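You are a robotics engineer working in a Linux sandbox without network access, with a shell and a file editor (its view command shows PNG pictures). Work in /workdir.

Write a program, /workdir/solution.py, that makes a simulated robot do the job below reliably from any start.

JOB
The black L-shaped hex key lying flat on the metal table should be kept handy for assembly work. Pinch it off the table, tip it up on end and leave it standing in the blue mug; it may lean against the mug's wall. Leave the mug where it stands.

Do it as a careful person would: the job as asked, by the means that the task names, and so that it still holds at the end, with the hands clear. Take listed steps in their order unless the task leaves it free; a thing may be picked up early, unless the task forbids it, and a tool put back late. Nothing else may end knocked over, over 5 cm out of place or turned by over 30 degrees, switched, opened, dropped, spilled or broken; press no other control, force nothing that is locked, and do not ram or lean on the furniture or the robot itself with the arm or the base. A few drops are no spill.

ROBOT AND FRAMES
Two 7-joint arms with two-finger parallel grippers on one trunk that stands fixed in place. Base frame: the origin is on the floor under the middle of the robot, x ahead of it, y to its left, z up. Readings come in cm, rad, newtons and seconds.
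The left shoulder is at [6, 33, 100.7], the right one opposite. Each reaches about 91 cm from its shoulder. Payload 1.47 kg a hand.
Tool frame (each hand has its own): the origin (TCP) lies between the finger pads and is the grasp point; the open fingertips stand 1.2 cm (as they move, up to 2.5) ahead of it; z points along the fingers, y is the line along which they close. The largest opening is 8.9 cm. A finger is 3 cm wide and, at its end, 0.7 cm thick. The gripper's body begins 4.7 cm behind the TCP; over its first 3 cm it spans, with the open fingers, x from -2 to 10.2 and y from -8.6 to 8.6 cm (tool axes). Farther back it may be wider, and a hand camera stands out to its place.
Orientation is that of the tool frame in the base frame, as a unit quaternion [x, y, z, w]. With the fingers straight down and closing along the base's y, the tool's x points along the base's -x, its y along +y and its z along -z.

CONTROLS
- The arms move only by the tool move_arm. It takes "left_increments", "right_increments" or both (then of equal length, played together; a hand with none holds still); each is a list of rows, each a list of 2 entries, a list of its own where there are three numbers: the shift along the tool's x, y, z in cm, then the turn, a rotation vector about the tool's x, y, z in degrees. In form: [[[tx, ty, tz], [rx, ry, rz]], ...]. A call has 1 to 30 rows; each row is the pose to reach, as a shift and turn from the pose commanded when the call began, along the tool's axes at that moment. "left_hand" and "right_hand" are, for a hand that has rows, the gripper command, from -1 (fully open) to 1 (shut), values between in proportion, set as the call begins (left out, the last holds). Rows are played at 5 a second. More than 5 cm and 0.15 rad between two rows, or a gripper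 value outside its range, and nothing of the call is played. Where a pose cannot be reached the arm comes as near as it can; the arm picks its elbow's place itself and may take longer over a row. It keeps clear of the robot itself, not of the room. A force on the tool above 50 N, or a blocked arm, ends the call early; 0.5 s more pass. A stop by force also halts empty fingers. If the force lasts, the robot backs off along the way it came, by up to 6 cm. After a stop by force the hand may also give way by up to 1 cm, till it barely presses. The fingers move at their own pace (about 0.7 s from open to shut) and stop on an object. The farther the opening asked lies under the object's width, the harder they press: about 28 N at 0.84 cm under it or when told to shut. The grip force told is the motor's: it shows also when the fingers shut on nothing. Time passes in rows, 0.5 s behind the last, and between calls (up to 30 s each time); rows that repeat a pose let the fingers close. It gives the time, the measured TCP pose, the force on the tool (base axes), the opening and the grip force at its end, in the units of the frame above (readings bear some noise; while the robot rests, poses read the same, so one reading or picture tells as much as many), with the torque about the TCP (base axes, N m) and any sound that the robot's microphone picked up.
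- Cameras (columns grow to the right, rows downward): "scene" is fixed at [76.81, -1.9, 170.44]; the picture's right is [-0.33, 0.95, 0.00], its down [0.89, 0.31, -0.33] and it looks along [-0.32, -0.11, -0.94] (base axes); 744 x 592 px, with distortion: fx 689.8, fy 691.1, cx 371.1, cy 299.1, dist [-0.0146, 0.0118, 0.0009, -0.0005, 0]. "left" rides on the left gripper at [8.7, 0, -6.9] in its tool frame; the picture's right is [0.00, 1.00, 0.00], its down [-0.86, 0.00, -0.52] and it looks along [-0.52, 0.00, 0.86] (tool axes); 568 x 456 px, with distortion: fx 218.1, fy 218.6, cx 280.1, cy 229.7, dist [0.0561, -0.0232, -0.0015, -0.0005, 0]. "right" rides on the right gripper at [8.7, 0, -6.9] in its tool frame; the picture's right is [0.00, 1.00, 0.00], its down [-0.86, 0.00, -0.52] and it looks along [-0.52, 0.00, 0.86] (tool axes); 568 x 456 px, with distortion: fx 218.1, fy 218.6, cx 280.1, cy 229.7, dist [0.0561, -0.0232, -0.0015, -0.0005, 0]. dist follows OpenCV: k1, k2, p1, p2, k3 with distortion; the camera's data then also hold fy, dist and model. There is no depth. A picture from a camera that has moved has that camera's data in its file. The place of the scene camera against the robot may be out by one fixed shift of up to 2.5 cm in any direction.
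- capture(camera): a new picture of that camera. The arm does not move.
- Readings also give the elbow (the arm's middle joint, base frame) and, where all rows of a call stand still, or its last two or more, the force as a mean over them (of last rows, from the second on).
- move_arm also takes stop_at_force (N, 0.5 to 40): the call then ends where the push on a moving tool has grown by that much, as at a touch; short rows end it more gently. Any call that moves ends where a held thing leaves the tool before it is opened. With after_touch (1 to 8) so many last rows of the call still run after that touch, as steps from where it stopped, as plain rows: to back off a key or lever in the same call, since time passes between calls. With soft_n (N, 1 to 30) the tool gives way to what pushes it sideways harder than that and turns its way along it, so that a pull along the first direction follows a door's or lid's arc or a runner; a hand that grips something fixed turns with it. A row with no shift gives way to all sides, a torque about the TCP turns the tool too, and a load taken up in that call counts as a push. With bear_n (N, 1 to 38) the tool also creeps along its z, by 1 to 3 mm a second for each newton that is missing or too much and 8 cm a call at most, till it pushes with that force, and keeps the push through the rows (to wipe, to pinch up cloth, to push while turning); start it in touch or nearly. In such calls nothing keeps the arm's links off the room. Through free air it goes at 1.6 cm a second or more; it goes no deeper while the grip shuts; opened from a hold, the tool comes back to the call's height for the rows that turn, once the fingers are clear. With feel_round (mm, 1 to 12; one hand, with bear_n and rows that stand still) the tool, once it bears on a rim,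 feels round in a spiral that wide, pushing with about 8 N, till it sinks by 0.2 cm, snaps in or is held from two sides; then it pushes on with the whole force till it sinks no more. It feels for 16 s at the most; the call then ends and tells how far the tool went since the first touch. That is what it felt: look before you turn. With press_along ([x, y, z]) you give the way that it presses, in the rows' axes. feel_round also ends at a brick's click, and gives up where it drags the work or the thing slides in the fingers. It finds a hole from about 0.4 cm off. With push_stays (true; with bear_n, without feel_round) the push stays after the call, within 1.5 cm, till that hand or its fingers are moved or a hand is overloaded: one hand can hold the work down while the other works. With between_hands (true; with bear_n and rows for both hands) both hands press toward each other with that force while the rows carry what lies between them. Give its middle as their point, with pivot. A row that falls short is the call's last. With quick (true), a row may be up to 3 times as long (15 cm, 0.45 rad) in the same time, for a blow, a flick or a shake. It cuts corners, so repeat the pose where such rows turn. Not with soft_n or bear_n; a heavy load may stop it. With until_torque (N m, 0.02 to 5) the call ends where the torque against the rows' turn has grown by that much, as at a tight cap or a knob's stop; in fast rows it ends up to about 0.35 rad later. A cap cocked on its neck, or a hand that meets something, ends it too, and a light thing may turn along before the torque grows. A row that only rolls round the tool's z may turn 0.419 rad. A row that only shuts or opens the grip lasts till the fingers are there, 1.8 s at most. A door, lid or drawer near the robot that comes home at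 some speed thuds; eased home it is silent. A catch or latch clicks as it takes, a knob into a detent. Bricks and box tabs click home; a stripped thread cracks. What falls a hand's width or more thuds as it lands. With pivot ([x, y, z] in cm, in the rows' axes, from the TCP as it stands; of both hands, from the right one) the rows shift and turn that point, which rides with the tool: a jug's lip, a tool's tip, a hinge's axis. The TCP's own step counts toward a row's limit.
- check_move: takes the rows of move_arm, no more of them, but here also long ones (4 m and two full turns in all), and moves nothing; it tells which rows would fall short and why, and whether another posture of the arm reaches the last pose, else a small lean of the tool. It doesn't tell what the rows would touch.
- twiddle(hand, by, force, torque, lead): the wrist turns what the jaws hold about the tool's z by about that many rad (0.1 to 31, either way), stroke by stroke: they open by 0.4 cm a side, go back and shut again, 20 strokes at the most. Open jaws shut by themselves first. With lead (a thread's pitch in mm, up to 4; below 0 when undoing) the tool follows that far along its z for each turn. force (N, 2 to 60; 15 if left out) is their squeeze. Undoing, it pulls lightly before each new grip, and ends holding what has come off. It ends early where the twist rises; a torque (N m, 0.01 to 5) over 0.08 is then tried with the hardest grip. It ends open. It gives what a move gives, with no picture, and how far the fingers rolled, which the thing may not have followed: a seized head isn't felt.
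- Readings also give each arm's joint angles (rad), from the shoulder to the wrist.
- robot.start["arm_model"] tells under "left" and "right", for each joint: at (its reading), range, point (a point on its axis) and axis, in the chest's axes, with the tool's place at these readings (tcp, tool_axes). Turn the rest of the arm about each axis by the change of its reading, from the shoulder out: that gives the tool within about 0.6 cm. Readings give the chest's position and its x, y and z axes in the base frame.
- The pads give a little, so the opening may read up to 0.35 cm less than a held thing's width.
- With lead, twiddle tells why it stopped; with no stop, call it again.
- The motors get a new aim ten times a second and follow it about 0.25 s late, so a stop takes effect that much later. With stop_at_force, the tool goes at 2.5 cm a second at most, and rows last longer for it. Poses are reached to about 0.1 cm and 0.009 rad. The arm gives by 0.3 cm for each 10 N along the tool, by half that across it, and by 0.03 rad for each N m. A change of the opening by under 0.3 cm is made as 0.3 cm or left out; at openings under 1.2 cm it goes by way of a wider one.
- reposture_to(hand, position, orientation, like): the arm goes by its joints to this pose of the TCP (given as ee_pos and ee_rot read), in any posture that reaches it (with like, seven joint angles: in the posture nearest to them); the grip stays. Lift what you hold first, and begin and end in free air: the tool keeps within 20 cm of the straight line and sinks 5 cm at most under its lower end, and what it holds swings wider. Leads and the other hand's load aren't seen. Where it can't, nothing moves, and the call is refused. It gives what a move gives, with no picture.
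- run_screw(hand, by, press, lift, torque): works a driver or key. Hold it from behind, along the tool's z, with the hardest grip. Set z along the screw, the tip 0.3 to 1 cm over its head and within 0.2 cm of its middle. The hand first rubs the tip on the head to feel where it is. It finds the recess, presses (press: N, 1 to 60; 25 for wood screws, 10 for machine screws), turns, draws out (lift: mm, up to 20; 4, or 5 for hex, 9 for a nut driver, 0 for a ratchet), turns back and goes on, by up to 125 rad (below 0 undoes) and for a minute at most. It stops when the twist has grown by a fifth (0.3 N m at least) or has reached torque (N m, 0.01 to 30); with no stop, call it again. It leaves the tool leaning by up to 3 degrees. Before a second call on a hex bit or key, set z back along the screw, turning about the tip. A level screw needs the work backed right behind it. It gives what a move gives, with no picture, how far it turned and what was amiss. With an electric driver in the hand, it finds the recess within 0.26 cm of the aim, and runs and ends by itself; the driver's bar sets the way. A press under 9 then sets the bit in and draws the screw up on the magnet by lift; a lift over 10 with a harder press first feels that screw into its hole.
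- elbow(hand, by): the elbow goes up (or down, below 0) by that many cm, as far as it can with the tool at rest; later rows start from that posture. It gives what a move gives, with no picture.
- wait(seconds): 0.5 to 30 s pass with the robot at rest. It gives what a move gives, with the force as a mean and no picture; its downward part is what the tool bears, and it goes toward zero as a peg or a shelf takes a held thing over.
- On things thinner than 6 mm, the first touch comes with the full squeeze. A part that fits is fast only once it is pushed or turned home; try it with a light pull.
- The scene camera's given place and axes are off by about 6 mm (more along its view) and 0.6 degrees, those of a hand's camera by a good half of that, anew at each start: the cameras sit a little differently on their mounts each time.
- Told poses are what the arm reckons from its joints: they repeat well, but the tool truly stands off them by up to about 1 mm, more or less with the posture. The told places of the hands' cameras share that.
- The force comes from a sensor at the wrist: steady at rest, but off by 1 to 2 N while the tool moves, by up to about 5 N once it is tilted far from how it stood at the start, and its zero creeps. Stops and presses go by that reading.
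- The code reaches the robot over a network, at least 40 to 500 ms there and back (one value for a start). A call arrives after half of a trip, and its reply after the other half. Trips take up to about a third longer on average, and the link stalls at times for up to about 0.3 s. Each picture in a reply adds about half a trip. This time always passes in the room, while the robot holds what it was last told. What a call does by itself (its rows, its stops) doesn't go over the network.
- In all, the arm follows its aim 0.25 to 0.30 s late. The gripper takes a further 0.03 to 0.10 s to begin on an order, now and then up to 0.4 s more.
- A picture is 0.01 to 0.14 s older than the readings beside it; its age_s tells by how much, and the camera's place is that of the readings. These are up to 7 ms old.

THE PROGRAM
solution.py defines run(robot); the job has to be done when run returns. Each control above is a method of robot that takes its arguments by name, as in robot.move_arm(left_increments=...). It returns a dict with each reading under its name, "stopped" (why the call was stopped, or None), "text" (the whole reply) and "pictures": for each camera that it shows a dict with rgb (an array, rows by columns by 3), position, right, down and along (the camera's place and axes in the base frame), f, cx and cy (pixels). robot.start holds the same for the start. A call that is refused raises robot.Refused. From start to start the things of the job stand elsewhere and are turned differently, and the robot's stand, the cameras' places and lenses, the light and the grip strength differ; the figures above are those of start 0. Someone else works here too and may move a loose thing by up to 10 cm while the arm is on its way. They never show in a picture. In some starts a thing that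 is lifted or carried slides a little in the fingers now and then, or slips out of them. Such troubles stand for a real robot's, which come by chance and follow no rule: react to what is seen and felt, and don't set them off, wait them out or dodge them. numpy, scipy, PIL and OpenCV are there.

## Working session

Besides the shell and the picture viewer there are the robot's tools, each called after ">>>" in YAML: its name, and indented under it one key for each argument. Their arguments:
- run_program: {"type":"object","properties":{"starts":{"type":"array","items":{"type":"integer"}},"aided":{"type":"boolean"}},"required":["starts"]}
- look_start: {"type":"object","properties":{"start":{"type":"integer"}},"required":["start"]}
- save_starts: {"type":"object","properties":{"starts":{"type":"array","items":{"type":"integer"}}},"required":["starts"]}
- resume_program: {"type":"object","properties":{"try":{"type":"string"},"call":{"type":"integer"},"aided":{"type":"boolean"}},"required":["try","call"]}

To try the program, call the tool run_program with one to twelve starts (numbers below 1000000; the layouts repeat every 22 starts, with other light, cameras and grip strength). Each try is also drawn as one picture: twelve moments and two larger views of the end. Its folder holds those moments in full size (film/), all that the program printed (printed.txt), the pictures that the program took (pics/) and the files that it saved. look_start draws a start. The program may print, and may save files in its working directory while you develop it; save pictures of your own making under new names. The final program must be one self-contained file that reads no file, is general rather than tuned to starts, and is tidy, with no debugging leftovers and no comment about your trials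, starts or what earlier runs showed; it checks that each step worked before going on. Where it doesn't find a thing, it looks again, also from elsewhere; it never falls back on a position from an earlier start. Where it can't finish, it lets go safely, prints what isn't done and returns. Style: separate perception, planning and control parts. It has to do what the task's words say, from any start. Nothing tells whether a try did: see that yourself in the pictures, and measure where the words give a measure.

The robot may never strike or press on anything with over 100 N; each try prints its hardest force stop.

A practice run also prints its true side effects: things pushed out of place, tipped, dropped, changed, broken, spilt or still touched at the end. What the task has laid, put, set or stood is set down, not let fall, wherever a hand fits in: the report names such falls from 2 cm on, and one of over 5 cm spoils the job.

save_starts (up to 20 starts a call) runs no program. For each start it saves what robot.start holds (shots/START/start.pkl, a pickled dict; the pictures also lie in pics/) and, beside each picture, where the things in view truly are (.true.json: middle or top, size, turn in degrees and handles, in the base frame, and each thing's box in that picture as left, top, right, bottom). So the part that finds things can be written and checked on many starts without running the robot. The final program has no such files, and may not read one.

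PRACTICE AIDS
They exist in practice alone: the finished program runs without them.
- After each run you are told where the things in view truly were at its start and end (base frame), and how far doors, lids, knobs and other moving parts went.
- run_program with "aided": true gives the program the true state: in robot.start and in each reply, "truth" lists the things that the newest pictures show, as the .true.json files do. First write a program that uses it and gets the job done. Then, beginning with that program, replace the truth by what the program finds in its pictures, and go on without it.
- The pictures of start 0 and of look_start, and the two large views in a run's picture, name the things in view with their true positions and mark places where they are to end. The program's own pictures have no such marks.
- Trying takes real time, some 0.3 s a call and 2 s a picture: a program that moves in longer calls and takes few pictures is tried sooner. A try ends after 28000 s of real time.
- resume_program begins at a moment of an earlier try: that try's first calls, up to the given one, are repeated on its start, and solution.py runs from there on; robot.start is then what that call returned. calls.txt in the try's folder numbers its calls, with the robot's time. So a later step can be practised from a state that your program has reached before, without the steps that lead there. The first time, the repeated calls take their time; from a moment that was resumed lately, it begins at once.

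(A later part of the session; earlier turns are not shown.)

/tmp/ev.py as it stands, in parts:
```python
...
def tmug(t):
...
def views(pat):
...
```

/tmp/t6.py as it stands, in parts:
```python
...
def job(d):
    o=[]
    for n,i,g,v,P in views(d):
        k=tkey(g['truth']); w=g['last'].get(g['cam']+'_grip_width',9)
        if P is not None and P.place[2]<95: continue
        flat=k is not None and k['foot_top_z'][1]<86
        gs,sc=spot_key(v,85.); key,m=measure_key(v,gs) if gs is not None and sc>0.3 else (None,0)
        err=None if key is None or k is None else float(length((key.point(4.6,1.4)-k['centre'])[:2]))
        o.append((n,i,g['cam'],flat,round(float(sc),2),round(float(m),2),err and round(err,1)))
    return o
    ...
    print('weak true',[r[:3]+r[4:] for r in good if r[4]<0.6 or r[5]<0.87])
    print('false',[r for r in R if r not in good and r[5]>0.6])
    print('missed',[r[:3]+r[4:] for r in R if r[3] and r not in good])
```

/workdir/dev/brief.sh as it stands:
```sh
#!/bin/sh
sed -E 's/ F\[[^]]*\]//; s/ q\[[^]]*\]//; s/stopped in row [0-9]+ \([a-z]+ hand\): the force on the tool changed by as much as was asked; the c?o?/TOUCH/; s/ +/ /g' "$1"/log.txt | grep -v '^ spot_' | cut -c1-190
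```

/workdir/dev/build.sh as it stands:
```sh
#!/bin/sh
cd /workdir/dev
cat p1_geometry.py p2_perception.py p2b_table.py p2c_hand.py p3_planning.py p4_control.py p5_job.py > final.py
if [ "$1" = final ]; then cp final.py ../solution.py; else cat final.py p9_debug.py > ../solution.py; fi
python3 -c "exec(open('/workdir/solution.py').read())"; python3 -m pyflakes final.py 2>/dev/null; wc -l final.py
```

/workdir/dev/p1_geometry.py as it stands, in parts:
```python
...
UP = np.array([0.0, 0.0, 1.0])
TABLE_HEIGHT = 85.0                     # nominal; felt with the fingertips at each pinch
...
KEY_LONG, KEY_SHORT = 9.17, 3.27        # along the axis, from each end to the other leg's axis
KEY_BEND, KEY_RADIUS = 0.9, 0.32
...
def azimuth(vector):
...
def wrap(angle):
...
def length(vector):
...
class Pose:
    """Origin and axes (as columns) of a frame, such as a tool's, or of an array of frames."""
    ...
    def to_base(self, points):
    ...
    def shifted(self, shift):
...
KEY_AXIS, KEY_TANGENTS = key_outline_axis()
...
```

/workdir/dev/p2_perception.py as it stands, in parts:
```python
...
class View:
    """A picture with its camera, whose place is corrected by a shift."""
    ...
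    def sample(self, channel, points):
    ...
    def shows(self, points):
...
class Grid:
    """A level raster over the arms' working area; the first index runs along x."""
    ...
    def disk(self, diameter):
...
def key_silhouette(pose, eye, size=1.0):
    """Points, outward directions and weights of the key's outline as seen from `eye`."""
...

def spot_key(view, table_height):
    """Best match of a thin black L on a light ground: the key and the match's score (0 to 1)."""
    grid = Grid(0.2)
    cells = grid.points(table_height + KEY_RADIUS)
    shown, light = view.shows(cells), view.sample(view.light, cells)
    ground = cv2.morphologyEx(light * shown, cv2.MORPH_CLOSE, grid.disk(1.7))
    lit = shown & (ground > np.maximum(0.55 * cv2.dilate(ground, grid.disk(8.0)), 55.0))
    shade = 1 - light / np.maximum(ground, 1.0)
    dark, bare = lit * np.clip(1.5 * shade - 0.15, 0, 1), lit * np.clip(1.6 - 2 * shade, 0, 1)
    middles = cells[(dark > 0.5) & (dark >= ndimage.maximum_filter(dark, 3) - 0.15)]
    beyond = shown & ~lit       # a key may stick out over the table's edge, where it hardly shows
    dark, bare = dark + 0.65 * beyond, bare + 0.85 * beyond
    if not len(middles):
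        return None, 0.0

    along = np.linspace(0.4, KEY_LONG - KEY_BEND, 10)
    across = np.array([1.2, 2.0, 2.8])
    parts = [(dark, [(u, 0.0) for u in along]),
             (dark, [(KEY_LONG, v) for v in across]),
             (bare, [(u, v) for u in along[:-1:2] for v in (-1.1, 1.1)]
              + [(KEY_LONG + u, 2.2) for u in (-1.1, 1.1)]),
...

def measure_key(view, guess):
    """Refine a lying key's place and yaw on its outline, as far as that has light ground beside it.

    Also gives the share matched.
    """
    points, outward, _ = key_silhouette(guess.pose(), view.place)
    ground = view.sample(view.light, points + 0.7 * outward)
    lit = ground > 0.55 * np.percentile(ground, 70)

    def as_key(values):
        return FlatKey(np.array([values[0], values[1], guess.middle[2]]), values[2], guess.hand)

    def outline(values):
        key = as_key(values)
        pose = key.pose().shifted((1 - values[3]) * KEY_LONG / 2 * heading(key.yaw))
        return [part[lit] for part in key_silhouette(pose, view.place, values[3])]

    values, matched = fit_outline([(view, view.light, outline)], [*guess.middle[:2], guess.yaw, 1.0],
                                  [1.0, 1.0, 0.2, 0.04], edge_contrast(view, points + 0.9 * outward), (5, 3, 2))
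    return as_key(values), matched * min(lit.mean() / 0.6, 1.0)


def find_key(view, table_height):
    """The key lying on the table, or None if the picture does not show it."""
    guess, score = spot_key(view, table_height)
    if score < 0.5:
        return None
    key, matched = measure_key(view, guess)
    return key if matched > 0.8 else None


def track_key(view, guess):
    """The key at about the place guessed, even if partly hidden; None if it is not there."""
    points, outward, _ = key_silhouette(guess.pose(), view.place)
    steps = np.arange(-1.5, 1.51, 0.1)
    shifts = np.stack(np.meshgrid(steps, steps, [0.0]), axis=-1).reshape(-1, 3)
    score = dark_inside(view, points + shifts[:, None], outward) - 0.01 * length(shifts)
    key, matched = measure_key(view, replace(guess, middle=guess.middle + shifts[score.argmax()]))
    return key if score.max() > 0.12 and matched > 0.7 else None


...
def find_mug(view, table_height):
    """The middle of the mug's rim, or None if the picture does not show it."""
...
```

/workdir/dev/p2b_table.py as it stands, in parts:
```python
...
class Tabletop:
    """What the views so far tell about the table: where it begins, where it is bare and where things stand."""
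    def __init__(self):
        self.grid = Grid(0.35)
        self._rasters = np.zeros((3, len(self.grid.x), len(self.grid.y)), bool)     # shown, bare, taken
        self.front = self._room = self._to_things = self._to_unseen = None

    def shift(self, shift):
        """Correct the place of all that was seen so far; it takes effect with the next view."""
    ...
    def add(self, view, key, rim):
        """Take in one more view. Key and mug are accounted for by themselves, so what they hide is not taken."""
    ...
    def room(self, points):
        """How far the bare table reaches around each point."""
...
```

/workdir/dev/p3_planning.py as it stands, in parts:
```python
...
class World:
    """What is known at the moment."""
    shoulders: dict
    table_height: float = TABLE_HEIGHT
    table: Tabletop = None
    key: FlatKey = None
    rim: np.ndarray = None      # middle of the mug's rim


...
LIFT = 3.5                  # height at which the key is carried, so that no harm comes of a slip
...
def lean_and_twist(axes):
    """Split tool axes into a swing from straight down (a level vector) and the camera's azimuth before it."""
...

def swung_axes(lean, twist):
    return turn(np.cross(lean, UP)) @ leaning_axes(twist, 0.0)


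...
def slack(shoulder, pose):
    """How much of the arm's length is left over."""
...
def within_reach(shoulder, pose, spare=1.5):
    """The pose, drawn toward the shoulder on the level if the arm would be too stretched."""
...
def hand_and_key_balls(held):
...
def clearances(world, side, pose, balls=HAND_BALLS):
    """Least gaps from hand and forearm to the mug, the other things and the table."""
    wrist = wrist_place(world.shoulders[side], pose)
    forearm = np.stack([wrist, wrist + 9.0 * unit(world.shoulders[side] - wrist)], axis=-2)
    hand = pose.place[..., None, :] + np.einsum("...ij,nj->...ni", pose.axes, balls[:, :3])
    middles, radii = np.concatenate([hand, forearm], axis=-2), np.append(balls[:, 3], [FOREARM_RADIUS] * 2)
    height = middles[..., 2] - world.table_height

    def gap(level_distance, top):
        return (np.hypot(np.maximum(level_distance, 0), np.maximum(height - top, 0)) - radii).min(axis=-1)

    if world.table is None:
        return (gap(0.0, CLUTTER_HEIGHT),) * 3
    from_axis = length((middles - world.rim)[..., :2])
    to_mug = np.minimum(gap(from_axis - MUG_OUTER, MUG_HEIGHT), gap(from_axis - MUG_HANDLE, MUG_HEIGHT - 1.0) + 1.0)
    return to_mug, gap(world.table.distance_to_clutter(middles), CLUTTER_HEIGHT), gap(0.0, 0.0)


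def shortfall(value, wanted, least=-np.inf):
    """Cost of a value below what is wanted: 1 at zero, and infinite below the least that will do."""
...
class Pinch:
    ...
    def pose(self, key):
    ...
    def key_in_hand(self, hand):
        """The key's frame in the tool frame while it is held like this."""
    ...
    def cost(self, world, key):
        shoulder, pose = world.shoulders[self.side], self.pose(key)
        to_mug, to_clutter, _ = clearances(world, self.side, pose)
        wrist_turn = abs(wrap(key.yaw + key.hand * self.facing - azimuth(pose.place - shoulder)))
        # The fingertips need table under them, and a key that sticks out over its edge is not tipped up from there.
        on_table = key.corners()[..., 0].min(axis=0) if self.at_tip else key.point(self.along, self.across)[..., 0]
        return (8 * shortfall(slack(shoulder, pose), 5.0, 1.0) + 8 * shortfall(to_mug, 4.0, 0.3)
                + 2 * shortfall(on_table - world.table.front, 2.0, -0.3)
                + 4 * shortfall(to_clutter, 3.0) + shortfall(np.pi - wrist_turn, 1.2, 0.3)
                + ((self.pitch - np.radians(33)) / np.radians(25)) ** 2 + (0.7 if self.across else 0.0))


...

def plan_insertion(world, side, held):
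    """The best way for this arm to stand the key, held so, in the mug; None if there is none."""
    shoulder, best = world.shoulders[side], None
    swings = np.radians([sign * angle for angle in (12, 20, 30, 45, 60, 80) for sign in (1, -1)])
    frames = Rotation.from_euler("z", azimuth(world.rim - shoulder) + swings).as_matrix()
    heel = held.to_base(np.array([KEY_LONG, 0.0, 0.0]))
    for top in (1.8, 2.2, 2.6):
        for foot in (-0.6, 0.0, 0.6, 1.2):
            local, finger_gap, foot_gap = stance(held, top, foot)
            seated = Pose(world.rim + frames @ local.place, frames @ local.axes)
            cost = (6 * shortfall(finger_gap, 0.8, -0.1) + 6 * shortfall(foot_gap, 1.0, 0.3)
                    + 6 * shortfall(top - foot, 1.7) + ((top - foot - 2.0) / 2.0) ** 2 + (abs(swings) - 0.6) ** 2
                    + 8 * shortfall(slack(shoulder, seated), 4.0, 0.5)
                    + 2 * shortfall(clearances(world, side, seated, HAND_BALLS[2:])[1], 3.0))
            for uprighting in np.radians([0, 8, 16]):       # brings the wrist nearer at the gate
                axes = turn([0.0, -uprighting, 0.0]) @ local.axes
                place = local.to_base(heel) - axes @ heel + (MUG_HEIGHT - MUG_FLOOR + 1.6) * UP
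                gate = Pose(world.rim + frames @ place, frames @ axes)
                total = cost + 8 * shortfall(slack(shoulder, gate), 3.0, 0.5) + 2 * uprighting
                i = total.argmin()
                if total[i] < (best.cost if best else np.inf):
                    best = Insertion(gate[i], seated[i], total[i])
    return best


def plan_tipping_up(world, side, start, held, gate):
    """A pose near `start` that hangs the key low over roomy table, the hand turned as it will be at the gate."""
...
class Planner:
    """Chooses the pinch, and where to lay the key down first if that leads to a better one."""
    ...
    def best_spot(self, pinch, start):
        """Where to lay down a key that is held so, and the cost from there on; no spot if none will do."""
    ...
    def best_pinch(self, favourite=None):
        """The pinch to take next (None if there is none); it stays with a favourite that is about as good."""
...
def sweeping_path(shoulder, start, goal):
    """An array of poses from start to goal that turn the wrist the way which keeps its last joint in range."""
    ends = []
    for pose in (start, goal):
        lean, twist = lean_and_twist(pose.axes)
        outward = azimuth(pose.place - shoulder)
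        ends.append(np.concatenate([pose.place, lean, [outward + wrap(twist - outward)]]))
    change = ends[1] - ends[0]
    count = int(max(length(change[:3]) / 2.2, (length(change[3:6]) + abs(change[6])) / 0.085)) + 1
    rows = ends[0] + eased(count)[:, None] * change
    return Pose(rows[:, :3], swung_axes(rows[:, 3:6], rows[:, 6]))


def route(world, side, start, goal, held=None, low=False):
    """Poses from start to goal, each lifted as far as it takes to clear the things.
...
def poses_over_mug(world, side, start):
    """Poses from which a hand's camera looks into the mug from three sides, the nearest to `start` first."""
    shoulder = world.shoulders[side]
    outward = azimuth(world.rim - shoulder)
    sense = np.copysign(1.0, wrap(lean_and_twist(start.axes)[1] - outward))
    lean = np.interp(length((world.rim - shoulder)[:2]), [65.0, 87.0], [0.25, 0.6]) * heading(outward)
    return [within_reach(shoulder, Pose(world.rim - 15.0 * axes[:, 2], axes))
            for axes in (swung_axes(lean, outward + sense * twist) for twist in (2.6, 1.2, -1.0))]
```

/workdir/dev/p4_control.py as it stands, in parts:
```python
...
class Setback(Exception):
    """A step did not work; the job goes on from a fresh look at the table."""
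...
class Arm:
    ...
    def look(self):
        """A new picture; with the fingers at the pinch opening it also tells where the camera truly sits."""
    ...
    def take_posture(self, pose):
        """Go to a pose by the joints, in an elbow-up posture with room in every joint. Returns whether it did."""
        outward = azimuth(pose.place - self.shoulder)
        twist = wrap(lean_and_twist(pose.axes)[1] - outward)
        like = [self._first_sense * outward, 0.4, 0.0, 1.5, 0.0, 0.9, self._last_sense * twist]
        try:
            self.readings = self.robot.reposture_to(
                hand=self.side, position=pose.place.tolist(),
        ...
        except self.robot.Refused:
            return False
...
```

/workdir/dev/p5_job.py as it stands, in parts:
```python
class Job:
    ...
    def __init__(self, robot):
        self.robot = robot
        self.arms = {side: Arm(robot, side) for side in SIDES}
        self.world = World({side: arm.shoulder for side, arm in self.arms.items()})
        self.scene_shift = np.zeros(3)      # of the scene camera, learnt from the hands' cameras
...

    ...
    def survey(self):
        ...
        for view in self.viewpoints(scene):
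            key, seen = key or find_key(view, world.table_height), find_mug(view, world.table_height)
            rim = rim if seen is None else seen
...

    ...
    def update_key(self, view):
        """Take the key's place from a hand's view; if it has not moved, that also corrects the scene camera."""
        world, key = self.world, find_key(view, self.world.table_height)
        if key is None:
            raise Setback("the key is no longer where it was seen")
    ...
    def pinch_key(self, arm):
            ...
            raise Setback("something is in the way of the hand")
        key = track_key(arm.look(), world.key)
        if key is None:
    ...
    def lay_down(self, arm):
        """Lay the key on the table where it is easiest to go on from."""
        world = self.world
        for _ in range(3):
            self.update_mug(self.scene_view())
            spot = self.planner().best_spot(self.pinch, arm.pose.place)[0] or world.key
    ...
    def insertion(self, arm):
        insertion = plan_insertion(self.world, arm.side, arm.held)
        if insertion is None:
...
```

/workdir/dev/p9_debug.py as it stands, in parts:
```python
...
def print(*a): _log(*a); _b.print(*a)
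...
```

```bash
cd /workdir/dev; cat > /tmp/ed.py <<'E'
import os; os.chdir('/workdir/dev')
def sub(f,old,new):
    s=open(f).read(); assert s.count(old)==1,(f,old,s.count(old)); open(f,'w').write(s.replace(old,new))
def between(f,a,b,new):
    s=open(f).read(); i=s.index(a); j=s.index(b,i) if b else len(s); open(f,'w').write(s[:i]+new+s[j:])
E
python3 - <<'E'
exec(open('/tmp/ed.py').read())
f='p2_perception.py'
between(f,'def spot_key','    if not len(middles)','''def spot_key(view, table_height, front):
    """Best match of a thin black L on a light ground: the key and the match's score (0 to 1).

    A part of it may stick out over the table's front edge, where it hardly shows.
    """
    grid = Grid(0.2)
    cells = grid.points(table_height + KEY_RADIUS)
    shown, light = view.shows(cells), view.sample(view.light, cells)
    ground = cv2.morphologyEx(light * shown, cv2.MORPH_CLOSE, grid.disk(1.7))
    shade, lit, beyond = 1 - light / np.maximum(ground, 1.0), shown & (ground > 55), cells[..., 0] < front
    dark = np.where(beyond, 0.7, lit * np.clip(1.5 * shade - 0.15, 0, 1))
    bare = np.where(beyond, 0.9, lit * np.clip(1.6 - 2 * shade, 0, 1))
    middles = cells[(dark > 0.5) & (dark >= ndimage.maximum_filter(dark, 3) - 0.15) & (cells[..., 0] > front + 0.5)]
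''')
between(f,'def measure_key(view, guess):','    def as_key','''def measure_key(view, guess, front):
    """Refine a lying key's place and yaw on its outline over the table. Also gives the share matched."""
    points, outward, _ = key_silhouette(guess.pose(), view.place)
    over_table = points[:, 0] > min(front, np.percentile(points[:, 0], 45))

''')
sub(f,"[part[lit] for part","[part[over_table] for part")
sub(f,"matched * min(lit.mean() / 0.6, 1.0)","matched")
sub(f,"def find_key(view, table_height):","def find_key(view, table_height, front):")
sub(f,"spot_key(view, table_height)\n","spot_key(view, table_height, front)\n")
sub(f,"measure_key(view, guess)\n","measure_key(view, guess, front)\n")
sub(f,"def track_key(view, guess):","def track_key(view, guess, front):")
sub(f,"shifts[score.argmax()]))\n    return key if","shifts[score.argmax()]), front)\n    return key if")
sub('p2b_table.py',"        self.front = self._room = self._to_things = self._to_unseen = None\n","        self.front = -np.inf\n        self._room = np.zeros(self._rasters.shape[1:])\n        self._to_things = self._to_unseen = np.zeros_like(self._room)\n")
f='p3_planning.py'
sub(f,"    table_height: float = TABLE_HEIGHT\n    table: Tabletop = None\n","    table: Tabletop\n    table_height: float = TABLE_HEIGHT\n")
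sub(f,"    if world.table is None:\n","    if world.rim is None:\n")
f='p5_job.py'
sub(f,"for side, arm in self.arms.items()})","for side, arm in self.arms.items()}, Tabletop())")
sub(f,"key, seen = key or find_key(view, world.table_height), find_mug(view, world.table_height)","key = key or find_key(view, world.table_height, world.table.front)\n            seen = find_mug(view, world.table_height)")
sub(f,"        world, key = self.world, find_key(view, self.world.table_height)\n","        world = self.world\n        key = find_key(view, world.table_height, world.table.front)\n")
sub(f,"track_key(arm.look(), world.key)","track_key(arm.look(), world.key, world.table.front)")
E
./build.sh
python3 - <<'E'
s=open('/tmp/t6.py').read()
s=s.replace("    for n,i,g,v,P in views(d):\n","""    fr=-np.inf
    for n,i,g,v,P in views(d):
        if i==0:
            T=Tabletop(); k0=find_key(v,85.,fr); T.add(v,k0,find_mug(v,85.)); sh=np.zeros(3)
        if i==1:
            k1=find_key(v,85.,fr); sh=k1.middle-k0.middle; T.shift(sh); T.add(v,k1,np.array(tmug(g['truth']))); fr=T.front
        if i>1 and P is None: v=View(g['pic'],sh)
""").replace("spot_key(v,85.)","spot_key(v,85.,fr)").replace("measure_key(v,gs)","measure_key(v,gs,fr)").replace("r[5]>0.6]","r[5]>0.6 and r[4]>0.4]").replace("np.array(tmug(g['truth']))","rim+sh").replace("T.add(v,k0,find_mug(v,85.))","rim=find_mug(v,85.); T.add(v,k0,rim)")
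open('/tmp/t6.py','w').write(s)
E
time OMP_NUM_THREADS=1 python3 /tmp/t6.py '/workdir/runs/00[678]_*' | sed "s/'[s/0-9]*_start/'/g"
```

```text
1305 final.py
315 179
weak true [('1', 6, 'scene', 0.33, 0.78, 0.3), ('4', 15, 'scene', 0.64, 0.81, 0.2), ('5', 2, 'scene', 0.44, 0.7, 0.2), ('16', 12, 'scene', 0.4, 0.49, 0.7), ('20', 26, 'right', 0.49, 0.93, 0.2), ('20', 29, 'right', 0.53, 0.7, 2.8), ('20', 35, 'right', 0.57, 0.95, 0.3), ('20', 38, 'right', 0.51, 0.62, 3.3), ('20', 44, 'right', 0.56, 0.96, 0.3), ('20', 55, 'left', 0.61, 0.83, 1.2), ('20', 56, 'right', 0.61, 0.83, 2.2), ('20', 59, 'right', 0.58, 1.0, 0.8), ('20', 60, 'right', 0.61, 0.85, 1.0), ('20', 61, 'scene', 0.61, 0.83, 1.5), ('20', 62, 'scene', 0.61, 0.83, 1.4), ('20', 64, 'left', 0.59, 0.84, 1.0), ('20', 68, 'right', 0.59, 1.0, 1.6), ('20', 69, 'right', 0.59, 0.98, 1.5), ('20', 70, 'scene', 0.61, 0.83, 1.0), ('20', 71, 'scene', 0.61, 0.83, 1.5), ('20', 73, 'left', 0.61, 0.83, 0.9), ('20', 77, 'right', 0.56, 1.0, 1.6), ('20', 78, 'right', 0.58, 0.63, 1.8)]
false [('1', 24, 'left', False, 0.93, 0.72, 4.9), ('4', 11, 'left', False, 0.82, 0.73, 5.9), ('7', 5, 'right', False, 0.46, 0.64, 22.2), ('17', 4, 'left', False, 0.59, 0.8, 10.9), ('20', 48, 'right', False, 0.68, 0.76, 8.0)]
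missed [('1', 2, 'scene', 0.6, 0.26, 11.2), ('5', 7, 'scene', 0.41, 0.45, 25.4), ('15', 14, 'scene', 0.21, 0.0, None), ('15', 15, 'scene', 0.21, 0.0, None), ('15', 18, 'scene', 0.21, 0.0, None), ('16', 2, 'scene', 0.2, 0.0, None), ('17', 2, 'scene', 0.25, 0.0, None), ('18', 9, 'scene', 0.43, 0.55, 24.6), ('20', 27, 'right', 0.12, 0.0, None), ('20', 28, 'right', 0.36, 0.57, 42.9), ('20', 36, 'right', 0.11, 0.0, None), ('20', 37, 'right', 0.28, 0.0, None), ('20', 54, 'left', 0.25, 0.0, None), ('20', 57, 'right', 0.27, 0.0, None), ('20', 58, 'right', 0.11, 0.0, None), ('20', 63, 'left', 0.17, 0.0, None), ('20', 65, 'right', 0.67, 0.55, 54.2), ('20', 66, 'right', 0.23, 0.0, None), ('20', 67, 'right', 0.1, 0.0, None), ('20', 72, 'left', 0.18, 0.0, None), ('20', 74, 'right', 0.65, 0.5, 54.8), ('20', 75, 'right', 0.32, 0.48, 43.1), ('20', 76, 'right', 0.13, 0.0, None)]
real	1m35.311s
user	2m28.402s
sys	0m12.359s
```

```bash
cd /workdir/dev; python3 - <<'E'
exec(open('/tmp/ed.py').read())
sub('p5_job.py',"        key = find_key(view, world.table_height, world.table.front)\n        if key is None:\n            raise Setback(\"the key is no longer","        key = find_key(view, world.table_height, world.table.front) or track_key(view, world.key, world.table.front)\n        if key is None:\n            raise Setback(\"the key is no longer")
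E
./build.sh; cat > /tmp/t3.py <<'E'
import sys,time
exec(open('/tmp/ev.py').read())
np.set_printoptions(precision=0,suppress=True,linewidth=150)
from multiprocessing import Pool
SH={'left':np.array([6,33,100.7]),'right':np.array([6,-33,100.7])}
def ps(p): return '%s(%.1f,f%.0f,p%.0f)'%(p.side[0],p.along,np.degrees(p.facing),np.degrees(p.pitch))
def info(w,side,start,R,held):
    P=Pose(np.array([p.place for p in [start]+R]),np.array([p.axes for p in [start]+R]))
    st=length(np.diff(P.place,axis=0)).max(); ro=max(Rotation.from_matrix(a.T@b).magnitude() for a,b in zip(P.axes[:-1],P.axes[1:]))
    low=np.array([p.to_base(held.to_base(KEY_AXIS))[:,2].min()-85 for p in R]); c=clearances(w,side,P,hand_and_key_balls(held))
    return '[n%d h%.0f m%.1f c%.1f%s]'%(len(R),low.max(),c[0].min(),c[1].min(),' STEP %.1f %.2f'%(st,ro) if st>4.6 or ro>0.14 else '')
def world(n):
    it=views(glob.glob(f'/workdir/runs/00[678]_start{n}')[0]); v0=next(it)[3]; v1=next(it)[3]
    w=World(SH,Tabletop()); k0=find_key(v0,85.,-np.inf); rim=find_mug(v0,85.); w.table.add(v0,k0,rim)
    w.key=find_key(v1,85.,-np.inf); sh=w.key.middle-k0.middle; w.rim=rim+sh; w.table.shift(sh); w.table.add(v1,w.key,w.rim); return w
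def plan(w):
    out=''
    for n in range(4):
        P=Planner(w); p=P.best_pinch()
        if p is None: out+=' NONE'; break
        po=p.pose(w.key); c=clearances(w,p.side,po); held=p.key_in_hand(w.key.hand); st=po.shifted(LIFT*UP)
        out+=' %s sl%.1f cl%.0f/%.0f'%(ps(p),slack(SH[p.side],po),c[0],c[1])
        if p.at_tip:
            I=plan_insertion(w,p.side,held); U=plan_tipping_up(w,p.side,st,held,I.gate); foot=U.to_base(held.to_base(np.array([KEY_LONG,0,0])))
            out+=' up%s rm%.0f %s %s c%.1f sl%.1f'%(foot[:2],w.table.room(foot),info(w,p.side,st,route(w,p.side,st,U,held,True),held),info(w,p.side,U,route(w,p.side,U,within_reach(SH[p.side],I.gate.shifted(2.5*UP),0.5),held),held),I.cost,slack(SH[p.side],I.gate)); break
        w.key,_=P.best_spot(p,w.key.middle); out+=' ->%s y%.0f rm%.0f %s|'%(w.key.middle[:2],np.degrees(w.key.yaw),w.table.room(w.key.middle),info(w,p.side,st,route(w,p.side,st,p.pose(w.key).shifted(LIFT*UP),held,True),held))
    return out
def job(n): return '%d%s'%(n,plan(world(n)))
if __name__=='__main__': print('\n'.join(Pool(2).map(job,range(int(sys.argv[1]),int(sys.argv[2])))))
E
time OMP_NUM_THREADS=1 python3 /tmp/t3.py 0 22
```

```text
1305 final.py
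0 r(1.6,f0,p45) sl8.2 cl19/8 up[67.  3.] rm11 [n31 h4 m11.4 c4.5] [n20 h14 m2.0 c8.7] c0.3 sl19.8
1 l(6.3,f180,p25) sl9.6 cl20/4 ->[70. 28.] y75 rm9 [n50 h4 m16.5 c3.4]| l(1.1,f0,p35) sl8.4 cl13/8 up[71. 23.] rm10 [n30 h4 m14.0 c7.7] [n17 h14 m2.8 c4.2] c4.7 sl2.9
2 r(2.1,f0,p40) sl21.4 cl1/9 up[65. -5.] rm9 [n39 h4 m1.5 c4.8] [n15 h14 m3.4 c7.6] c1.3 sl11.9
3 r(1.6,f0,p45) sl13.9 cl9/8 up[ 69. -17.] rm12 [n49 h4 m11.2 c3.0] [n20 h14 m2.0 c8.6] c0.3 sl12.2
4 l(6.3,f180,p25) sl8.5 cl10/8 ->[70. 18.] y75 rm5 [n24 h4 m9.7 c2.0]| r(1.6,f0,p45) sl5.7 cl12/4 up[71.  7.] rm6 [n44 h15 m9.2 c2.2] [n18 h14 m2.6 c6.1] c0.3 sl9.2
5 l(6.3,f180,p35) sl20.1 cl39/17 ->[68. 15.] y75 rm12 [n44 h4 m40.7 c9.2]| r(1.6,f0,p45) sl9.1 cl23/9 up[67. 11.] rm11 [n43 h4 m23.9 c2.1] [n29 h14 m2.5 c7.3] c0.3 sl20.6
6 l(1.6,f0,p45) sl20.6 cl20/11 up[69. 15.] rm13 [n34 h4 m14.1 c10.9] [n19 h14 m2.4 c12.9] c0.3 sl4.0
7 r(1.6,f0,p45) sl30.4 cl19/16 up[ 65. -11.] rm10 [n39 h4 m11.3 c6.9] [n19 h14 m2.4 c9.0] c0.3 sl11.0
8 l(9.2,f-90,p40) sl11.5 cl12/3 ->[72. 28.] y30 rm11 [n10 h4 m5.8 c4.1]| l(1.6,f0,p45) sl20.7 cl4/11 up[71. 31.] rm10 [n41 h4 m3.6 c4.8] [n15 h14 m3.4 c8.6] c0.3 sl3.8
9 l(6.3,f180,p35) sl24.5 cl19/8 ->[65. 22.] y60 rm7 [n47 h4 m19.5 c2.2]| l(1.6,f0,p45) sl15.9 cl14/3 up[65. 27.] rm9 [n28 h4 m16.4 c3.0] [n24 h14 m2.5 c4.8] c0.3 sl3.4
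10 l(6.3,f180,p35) sl23.8 cl38/2 ->[65.  2.] y75 rm9 [n20 h9 m12.6 c0.8]| r(1.6,f0,p45) sl16.3 cl4/14 up[65.  1.] rm9 [n44 h4 m3.3 c7.8] [n15 h14 m3.4 c6.3] c0.3 sl8.8
11 l(5.3,f0,p35) sl9.8 cl41/4 ->[78. 10.] y30 rm12 [n9 h4 m23.0 c3.4]| r(1.6,f0,p45) sl8.0 cl22/13 up[77.  7.] rm11 [n35 h4 m21.1 c7.5] [n20 h14 m2.0 c8.1] c0.7 sl5.6
12 l(1.1,f0,p35) sl2.4 cl8/4 up[75. -1.] rm11 [n55 h4 m3.0 c2.1] [n14 h15 m3.6 c7.8] c3.6 sl3.4
13 l(5.3,f0,p45) sl3.6 cl50/7 ->[78.  8.] y0 rm12 [n27 h4 m47.0 c4.4]| r(1.6,f0,p45) sl6.6 cl40/11 up[71.  5.] rm10 [n35 h4 m33.0 c6.9] [n31 h14 m2.5 c7.7] c0.3 sl15.2
14 r(1.6,f0,p45) sl2.6 cl25/5 up[75. -3.] rm9 [n39 h16 m16.2 c2.0] [n21 h14 m2.1 c11.1] c0.3 sl8.6
15 l(9.2,f90,p30) sl11.6 cl13/4 ->[75. 32.] y-45 rm9 [n36 h5 m14.4 c1.3]| l(1.6,f0,p45) sl16.0 cl35/2 up[77. 35.] rm11 [n50 h5 m31.6 c2.2] [n24 h16 m3.1 c2.0] c1.2 sl4.9
16 r(9.2,f90,p40) sl5.0 cl8/6 ->[72.  0.] y-30 rm10 [n35 h4 m7.5 c4.6]| r(1.6,f0,p45) sl7.3 cl22/8 up[71.  3.] rm10 [n48 h4 m19.6 c3.4] [n20 h14 m2.0 c6.0] c0.3 sl8.1
17 l(9.2,f-90,p30) sl6.6 cl26/12 ->[78. 15.] y45 rm12 [n32 h4 m26.8 c6.0]| r(1.6,f0,p45) sl4.9 cl18/10 up[73.  1.] rm7 [n39 h4 m7.5 c5.5] [n17 h14 m2.8 c10.3] c0.3 sl6.0
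18 l(6.3,f180,p25) sl21.5 cl6/10 ->[65. 30.] y-60 rm10 [n47 h4 m4.6 c4.0]| l(1.6,f0,p45) sl21.5 cl13/4 up[65. 35.] rm10 [n31 h4 m9.2 c6.1] [n16 h14 m3.2 c10.6] c0.3 sl14.9
19 l(1.6,f0,p45) sl11.9 cl8/10 up[71. 33.] rm9 [n30 h4 m3.7 c9.2] [n18 h14 m2.6 c9.2] c0.3 sl8.6
20 r(5.3,f0,p25) sl13.7 cl4/13 ->[ 72. -12.] y30 rm12 [n13 h4 m4.6 c7.0]| r(1.6,f0,p45) sl21.3 cl4/13 up[71. -9.] rm10 [n38 h4 m3.7 c7.6] [n15 h14 m3.4 c10.7] c0.3 sl8.9
21 r(1.6,f0,p45) sl20.2 cl10/15 up[71.  1.] rm10 [n39 h4 m4.7 c6.2] [n16 h14 m3.2 c6.8] c0.3 sl4.8
real	0m37.063s
user	1m7.017s
sys	0m3.263s
```

```bash
cd /workdir/dev; python3 - <<'E'
exec(open('/tmp/ed.py').read())
f='p3_planning.py'
sub(f,'''def swung_axes(lean, twist):''','''def wrist_turn(shoulder, pose):
    """How far the camera's side is turned from pointing away from the shoulder."""
    return wrap(lean_and_twist(pose.axes)[1] - azimuth(pose.place - shoulder))


def swung_axes(lean, twist):''')
sub(f,'''        wrist_turn = abs(wrap(key.yaw''','''        turned = abs(wrap(key.yaw''')
sub(f,"shortfall(np.pi - wrist_turn, 1.2, 0.3)","shortfall(np.pi - turned, 1.2, 0.3)")
sub(f,'''def plan_insertion(world, side, held):
    """The best way for this arm to stand the key, held so, in the mug; None if there is none."""''','''def plan_insertion(world, side, held, start=None):
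    """The best way for this arm, coming from `start`, to stand the key in the mug; None if there is none."""''')
sub(f,'''    for top in (1.8, 2.2, 2.6):''','''    swing_cost = (abs(swings) - 0.6) ** 2
    if start is not None:
        swing_cost += 0.4 * abs(wrap(swings + np.pi) - wrist_turn(shoulder, start))
    for top in (1.8, 2.2, 2.6):''')
sub(f,"** 2 + (abs(swings) - 0.6) ** 2\n                    + 8","** 2 + swing_cost\n                    + 8")
sub(f,'''    ends = []
    for pose in (start, goal):
        lean, twist = lean_and_twist(pose.axes)
        outward = azimuth(pose.place - shoulder)
        ends.append(np.concatenate([pose.place, lean, [outward + wrap(twist - outward)]]))
''','''    ends = [np.hstack([pose.place, lean_and_twist(pose.axes)[0],
                       azimuth(pose.place - shoulder) + wrist_turn(shoulder, pose)]) for pose in (start, goal)]
''')
sub(f,"    sense = np.copysign(1.0, wrap(lean_and_twist(start.axes)[1] - outward))\n","    sense = np.copysign(1.0, wrist_turn(shoulder, start))\n")
f='p4_control.py'
sub(f,'''        outward = azimuth(pose.place - self.shoulder)
        twist = wrap(lean_and_twist(pose.axes)[1] - outward)
''','''        outward, twist = azimuth(pose.place - self.shoulder), wrist_turn(self.shoulder, pose)
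''')
sub('p5_job.py',"plan_insertion(self.world, arm.side, arm.held)","plan_insertion(self.world, arm.side, arm.held, arm.pose)")
sub('/tmp/t3.py',"plan_insertion(w,p.side,held)","plan_insertion(w,p.side,held,st)")
E
./build.sh; OMP_NUM_THREADS=1 python3 /tmp/t3.py 0 22 | sed 's/ .*|//'
```

```text
1309 final.py
0 r(1.6,f0,p45) sl8.2 cl19/8 up[67.  3.] rm11 [n29 h4 m10.8 c4.5] [n20 h14 m2.1 c7.4] c0.9 sl17.2
1 l(1.1,f0,p35) sl8.4 cl13/8 up[71. 23.] rm10 [n30 h4 m14.0 c7.7] [n17 h14 m2.8 c4.2] c5.3 sl2.9
2 r(2.1,f0,p40) sl21.4 cl1/9 up[67. -7.] rm11 [n30 h4 m1.5 c8.3] [n14 h15 m3.6 c7.7] c2.1 sl11.1
3 r(1.6,f0,p45) sl13.9 cl9/8 up[ 69. -19.] rm12 [n27 h4 m11.2 c7.4] [n19 h14 m2.4 c9.8] c0.8 sl11.5
4 r(1.6,f0,p45) sl5.7 cl12/4 up[71.  7.] rm6 [n29 h4 m14.0 c4.4] [n18 h14 m2.6 c7.4] c1.0 sl8.6
5 r(1.6,f0,p45) sl9.1 cl23/9 up[67. 11.] rm11 [n30 h4 m23.9 c8.6] [n29 h14 m2.5 c10.7] c1.0 sl20.0
6 l(1.6,f0,p45) sl20.6 cl20/11 up[69. 15.] rm13 [n34 h4 m14.1 c10.9] [n19 h14 m2.4 c12.9] c1.1 sl4.0
7 r(1.6,f0,p45) sl30.4 cl19/16 up[ 65. -11.] rm10 [n32 h4 m18.7 c10.8] [n19 h14 m2.5 c8.6] c1.2 sl10.3
8 l(1.6,f0,p45) sl20.7 cl4/11 up[71. 29.] rm10 [n30 h4 m3.6 c7.8] [n14 h15 m3.6 c8.5] c1.0 sl3.1
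9 l(1.6,f0,p45) sl15.9 cl14/3 up[65. 27.] rm9 [n28 h4 m16.4 c3.0] [n24 h14 m2.5 c4.8] c0.9 sl3.4
10 r(1.6,f0,p45) sl16.3 cl4/14 up[67. -1.] rm11 [n29 h4 m5.3 c14.1] [n14 h15 m3.6 c7.2] c1.0 sl8.2
11 r(1.6,f0,p45) sl8.0 cl22/13 up[77.  5.] rm11 [n34 h4 m20.5 c7.5] [n19 h14 m2.3 c8.1] c1.7 sl4.4
12 l(1.1,f0,p35) sl2.4 cl8/4 up[75.  1.] rm10 [n35 h4 m3.0 c4.2] [n15 h14 m3.4 c9.0] c5.0 sl3.1
13 r(1.6,f0,p45) sl6.6 cl40/11 up[71. -1.] rm10 [n34 h4 m28.7 c5.1] [n28 h14 m2.4 c6.3] c1.1 sl12.7
14 r(1.6,f0,p45) sl2.6 cl25/5 up[75. -1.] rm9 [n32 h4 m25.9 c4.1] [n22 h14 m2.2 c11.5] c1.2 sl8.0
15 l(1.6,f0,p45) sl16.0 cl35/2 up[77. 37.] rm11 [n35 h4 m29.1 c3.5] [n25 h17 m3.2 c2.1] c2.5 sl4.4
16 r(1.6,f0,p45) sl7.3 cl22/8 up[71.  3.] rm10 [n32 h4 m14.3 c5.8] [n20 h14 m2.0 c5.7] c1.0 sl6.8
17 r(1.6,f0,p45) sl4.9 cl18/10 up[75. -1.] rm9 [n32 h4 m13.0 c9.2] [n16 h14 m3.2 c11.6] c1.2 sl5.4
18 l(1.6,f0,p45) sl21.5 cl13/4 up[65. 35.] rm10 [n29 h4 m8.3 c6.1] [n16 h14 m3.2 c9.2] c0.9 sl12.3
19 l(1.6,f0,p45) sl11.9 cl8/10 up[71. 33.] rm9 [n28 h4 m3.7 c9.2] [n18 h14 m2.6 c9.2] c0.8 sl6.0
20 r(1.6,f0,p45) sl21.3 cl4/13 up[ 71. -13.] rm10 [n32 h4 m4.2 c9.7] [n14 h15 m3.6 c12.1] c1.2 sl8.3
21 r(1.6,f0,p45) sl20.2 cl10/15 up[71. -1.] rm10 [n32 h4 m10.4 c9.7] [n15 h14 m3.4 c7.6] c1.2 sl4.2
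```

>>> run_program:
  starts: [20,11,9,13,15,8,4,1]
  aided: true

```text
start 20: the program ran to its end; ended at 206 s after 96 calls; force stops 0; side effects: none; picture: runs/009_start20/film.png
truly, at the start (base frame, cm): large hex key middle [65.3, -16.1, 85.3], turned 71.0 degrees; mug top [74.3, -31.3, 85.7], turned -101.0 degrees; mug middle [73.9, -33.1, 89.7], turned -101.0 degrees
truly, at the end (base frame, cm): large hex key middle [74.4, -31.7, 90.4], turned 134.0 degrees; mug top [74.3, -31.3, 85.7], turned -101.0 degrees
truly, parts that move: browning dial turns from 0 (shut) to 240 (open) degrees: 0 at the start, 0 to 0 on the way, 0 at the end; waffle iron lid turns from 0 (shut) to 100 (open) degrees: -0 at the start, -0 to -0 on the way, -0 at the end
Setback: the key is not in the fingers.
Setback: the key is not in the fingers.
Setback: the key is not in the fingers.
The hex key stands in the mug.

start 11: the program ran to its end; ended at 269 s after 107 calls; force stops 0; side effects: none; picture: runs/009_start11/film.png
truly, at the start (base frame, cm): large hex key middle [80.8, 29.1, 85.3], turned 3.0 degrees; mug top [84.4, -25.7, 85.7], turned 97.0 degrees
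truly, at the end (base frame, cm): large hex key middle [85.8, -26.0, 90.5], turned -158.0 degrees; mug top [84.4, -25.7, 85.7], turned 97.0 degrees
truly, parts that move: cabinet latch turns from 0 (shut) to 90 (open) degrees: -0 at the start, -0 to -0 on the way, -0 at the end; near organiser lid turns from 0 (shut) to 105 (open) degrees: -0 at the start, -0 to -0 on the way, -0 at the end; near organiser front clip turns from 0 (shut) to 75 (open) degrees: 0 at the start, 0 to 0 on the way, 0 at the end; control cabinet door turns from 0 (shut) to 115 (open) degrees: 0 at the start, 0 to 0 on the way, 0 at the end; waffle iron lid turns from 0 (shut) to 100 (open) degrees: -0 at the start, -0 to -0 on the way, -0 at the end; browning dial turns from 0 (shut) to 240 (open) degrees: 0 at the start, 0 to 0 on the way, 0 at the end
Setback: the key is not in the fingers.
The hex key stands in the mug.

start 9: the program ran to its end; ended at 227 s after 101 calls; force stops 0; side effects: none; picture: runs/009_start9/film.png
truly, at the start (base frame, cm): large hex key middle [59.8, 16.0, 85.3], turned -144.0 degrees; mug top [63.4, -16.5, 85.7], turned -120.0 degrees; mug middle [62.5, -18.1, 89.7], turned -120.0 degrees
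truly, at the end (base frame, cm): large hex key middle [63.1, -17.7, 90.3], turned 107.0 degrees; mug top [63.4, -16.5, 85.7], turned -120.0 degrees
truly, parts that move: cabinet latch turns from 0 (shut) to 90 (open) degrees: -0 at the start, -0 to -0 on the way, -0 at the end; control cabinet door turns from 0 (shut) to 115 (open) degrees: 0 at the start, 0 to 0 on the way, 0 at the end
Setback: the key is not in the fingers.
Setback: the key is not in the fingers.
The hex key stands in the mug.

start 13: the program ran to its end; ended at 491 s after 203 calls; force stops 0; side effects: hex key on the floor; picture: runs/009_start13/film.png
truly, at the start (base frame, cm): large hex key middle [79.7, 6.7, 85.3], turned -75.0 degrees; mug top [63.8, -51.5, 85.7], turned -72.0 degrees; mug middle [64.4, -53.2, 89.7], turned -72.0 degrees
truly, at the end (base frame, cm): large hex key middle [-13.5, 28.6, 0.3], turned -18.0 degrees; mug top [63.8, -51.5, 85.7], turned -72.0 degrees; mug middle [64.4, -53.2, 89.7], turned -72.0 degrees
truly, parts that move: cabinet latch turns from 0 (shut) to 90 (open) degrees: -0 at the start, -0 to -0 on the way, -0 at the end; browning dial turns from 0 (shut) to 240 (open) degrees: 0 at the start, 0 to 0 on the way, 0 at the end; waffle iron lid turns from 0 (shut) to 100 (open) degrees: -0 at the start, -0 to -0 on the way, -0 at the end
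Setback: the key is not in the fingers.
Setback: the key is not in the fingers.
Setback: the key is not in the fingers.
Setback: the key is not in the fingers.
Setback: the key is not to be seen.
Setback: the key is not to be seen.
Setback: the key is not to be seen.
Not done: the hex key is not seen to stand in the mug.

start 15: the program ran to its end; ended at 230 s after 92 calls; force stops 0; side effects: none; picture: runs/009_start15/film.png
truly, at the start (base frame, cm): large hex key middle [73.2, 16.4, 85.3], turned -165.0 degrees; mug top [75.4, -9.6, 85.7], turned 87.0 degrees
truly, at the end (base frame, cm): large hex key middle [76.8, -10.1, 90.4], turned -174.0 degrees; mug top [75.4, -9.6, 85.7], turned 87.0 degrees
truly, parts that move: cabinet latch turns from 0 (shut) to 90 (open) degrees: -0 at the start, -0 to -0 on the way, -0 at the end; control cabinet door turns from 0 (shut) to 115 (open) degrees: 0 at the start, 0 to 0 on the way, 0 at the end
Setback: the key is not under the fingers.
The hex key stands in the mug.

start 8: the program ran to its end; ended at 264 s after 117 calls; force stops 0; side effects: none; picture: runs/009_start8/film.png
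truly, at the start (base frame, cm): large hex key middle [77.2, 29.0, 85.3], turned 58.0 degrees; mug top [76.7, 10.9, 85.7], turned 37.0 degrees
truly, at the end (base frame, cm): large hex key middle [77.5, 10.0, 90.5], turned 175.0 degrees; mug top [76.7, 10.9, 85.7], turned 37.0 degrees
truly, parts that move: near organiser lid turns from 0 (shut) to 105 (open) degrees: -0 at the start, -0 to -0 on the way, -0 at the end; near organiser front clip turns from 0 (shut) to 75 (open) degrees: 0 at the start, 0 to 0 on the way, 0 at the end; cabinet latch turns from 0 (shut) to 90 (open) degrees: -0 at the start, -0 to -0 on the way, -0 at the end
Setback: the key is not under the fingers.
Setback: the key could not be lined up with the mug.
Setback: the key is not in the fingers.
The hex key stands in the mug.

start 4: the program ran to its end; ended at 153 s after 64 calls; force stops 0; side effects: none; picture: runs/009_start4/film.png
truly, at the start (base frame, cm): large hex key middle [72.2, -1.7, 85.3], turned 158.0 degrees; mug top [73.4, -20.6, 85.7], turned 70.0 degrees
truly, at the end (base frame, cm): large hex key middle [73.5, -20.8, 90.4], turned 161.0 degrees; mug top [73.4, -20.6, 85.7], turned 70.0 degrees
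truly, parts that move: control cabinet door turns from 0 (shut) to 115 (open) degrees: 0 at the start, 0 to 0 on the way, 0 at the end; cabinet latch turns from 0 (shut) to 90 (open) degrees: -0 at the start, -0 to -0 on the way, -0 at the end
The hex key stands in the mug.

start 1: the program ran to its end; ended at 134 s after 57 calls; force stops 0; side effects: none; picture: runs/009_start1/film.png
truly, at the start (base frame, cm): large hex key middle [69.6, 34.1, 85.3], turned -94.0 degrees; mug top [87.0, 2.5, 85.7], turned -84.0 degrees
truly, at the end (base frame, cm): large hex key middle [88.3, 2.4, 90.5], turned -147.0 degrees; mug top [87.0, 2.5, 85.7], turned -84.0 degrees
truly, parts that move: cabinet latch turns from 0 (shut) to 90 (open) degrees: -0 at the start, -0 to -0 on the way, -0 at the end; near organiser front clip turns from 0 (shut) to 75 (open) degrees: 0 at the start, 0 to 0 on the way, 0 at the end; near organiser lid turns from 0 (shut) to 105 (open) degrees: -0 at the start, -0 to -0 on the way, -0 at the end; control cabinet door turns from 0 (shut) to 115 (open) degrees: 0 at the start, 0 to 0 on the way, 0 at the end
The hex key stands in the mug.
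```

```bash
cd /workdir; cat > dev/losses.sh <<'E'
#!/bin/sh
for d in "$@"; do echo "== $d"; /workdir/dev/brief.sh $d | sed 's/stopped in row \([0-9]*\) .*the held thing left the tool;[^K]*/LOST@\1 /; s/ MUG .*//; s/ f -> / /' | grep -v 'measure_\|pic\|track_key\|key_stands' | awk '/best_pinch/{p=$2} / > /{s=$2} {a[NR]=$0} /LOST/{print p, s; print "  " a[NR-1]; print "  " $0; n=NR} n&&/ KEY /&&NR>n{print "     then", substr($0,index($0,"KEY")); n=0}'; done
E
chmod +x dev/losses.sh; sed -i 's/cut -c1-190/cut -c1-230/' dev/brief.sh; dev/losses.sh runs/009_start*
```

```text
== runs/009_start1
== runs/009_start11
right(1.6,0.0,f0,p45) bring_to_mug
   > bring_to_mug
   114 move r n20 [ 75.8, 4.5,105.3] w0.00 LOST@6 KEY [81.1, 20.0, 85.3] y-31.0 t2 z[85.0, 85.7]
     then KEY [81.1, 20.1, 85.3] y-31.0 t0 z[85.0, 85.6]
== runs/009_start13
left(5.3,0.0,f0,p45) survey
   > survey
   53 move l n17 [78.3, 6.5,92. ] w0.00 LOST@1 KEY [79.8, 8.0, 85.3] y-58.0 t0 z[85.0, 85.6]
     then KEY [79.8, 8.0, 85.3] y-58.0 t0 z[85.0, 85.6]
right(1.6,0.0,f0,p45) tip_up
   162 move r n17 [72.6, 2.9,94.1] w0.72 KEY [76.1, 4.0, 91.0] y-29.0 t51 z[87.1, 94.9]
   164 move r n17 [71.8,-0.6,96.3] w0.00 LOST@10 KEY [75.1, 7.7, 85.3] y-57.0 t0 z[85.0, 85.6]
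     then KEY [75.1, 7.7, 85.3] y-57.0 t0 z[85.0, 85.6]
right(1.6,0.0,f0,p45) pinch_key
   262 move r n4 [71.2, 7.5,87.8] w0.72 KEY [75.2, 8.9, 85.3] y-1.0 t0 z[85.0, 85.6]
   264 move r n6 [71.2, 7.5,90.7] w0.00 LOST@6 KEY [75.0, 8.9, 85.3] y0.0 t0 z[85.0, 85.6]
     then KEY [75.0, 8.9, 85.3] y0.0 t0 z[85.0, 85.6]
right(1.6,0.0,f0,p45) bring_to_mug
   > bring_to_mug
   320 move r n13 [ 68.3,-17.6,106. ] w0.00 LOST@12 KEY [-2.7, 22.5, 5.3] y-15.0 t7 z[4.6, 6.0]
     then KEY [-13.5, 28.6, 0.3] y-18.0 t0 z[0.0, 0.6]
== runs/009_start15
== runs/009_start20
right(5.3,0.0,f0,p25) lay_down
   > lay_down
   46 move r n13 [ 72.9,-10. , 91.5] w0.00 LOST@11 KEY [67.7, -9.3, 85.3] y41.0 t0 z[85.0, 85.6]
     then KEY [67.7, -9.3, 85.3] y41.0 t0 z[85.0, 85.6]
right(1.6,0.0,f0,p45) tip_up
   > tip_up
   90 move r n16 [ 67.2,-13.2, 94.2] w0.00 LOST@13 KEY [71.5, -16.2, 85.3] y47.0 t180 z[85.0, 85.6]
     then KEY [71.5, -16.2, 85.3] y47.0 t180 z[85.0, 85.6]
right(2.1,0.0,f0,p40) pinch_key
   126 move r n4 [ 68.4,-17.4, 87.9] w0.71 KEY [71.5, -16.2, 85.3] y47.0 t180 z[85.0, 85.6]
   128 move r n6 [ 68.3,-17.4, 90.2] w0.00 LOST@5 KEY [71.5, -16.2, 85.3] y47.0 t180 z[85.0, 85.6]
     then KEY [71.5, -16.2, 85.3] y47.0 t180 z[85.0, 85.6]
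== runs/009_start4
== runs/009_start8
left(1.6,0.0,f0,p45) tip_up
   > tip_up
   185 move l n15 [69.9,27.5,91.8] w0.00 LOST@6 KEY [70.1, 32.4, 85.3] y40.0 t0 z[85.0, 85.6]
     then KEY [70.1, 32.4, 85.3] y40.0 t0 z[85.0, 85.6]
== runs/009_start9
left(5.3,0.0,f0,p35) pinch_key
   36 move l n4 [58.8,17.1,87.9] w0.71 KEY [59.8, 16.0, 85.3] y-144.0 t0 z[85.0, 85.6]
   38 move l n6 [58.8,17.1,91.5] w0.00 LOST@6 KEY [60.3, 15.7, 85.3] y-143.0 t0 z[85.0, 85.6]
     then KEY [60.3, 15.7, 85.3] y-143.0 t0 z[85.0, 85.6]
left(1.6,0.0,f0,p45) pinch_key
   146 move l n4 [63.1,21.8,87.9] w0.71 KEY [63.8, 25.9, 85.3] y60.0 t0 z[85.0, 85.6]
   148 move l n6 [63.1,21.7,91.1] w0.00 LOST@6 KEY [63.7, 25.6, 85.3] y61.0 t0 z[85.0, 85.6]
     then KEY [63.7, 25.6, 85.3] y61.0 t0 z[85.0, 85.6]
```

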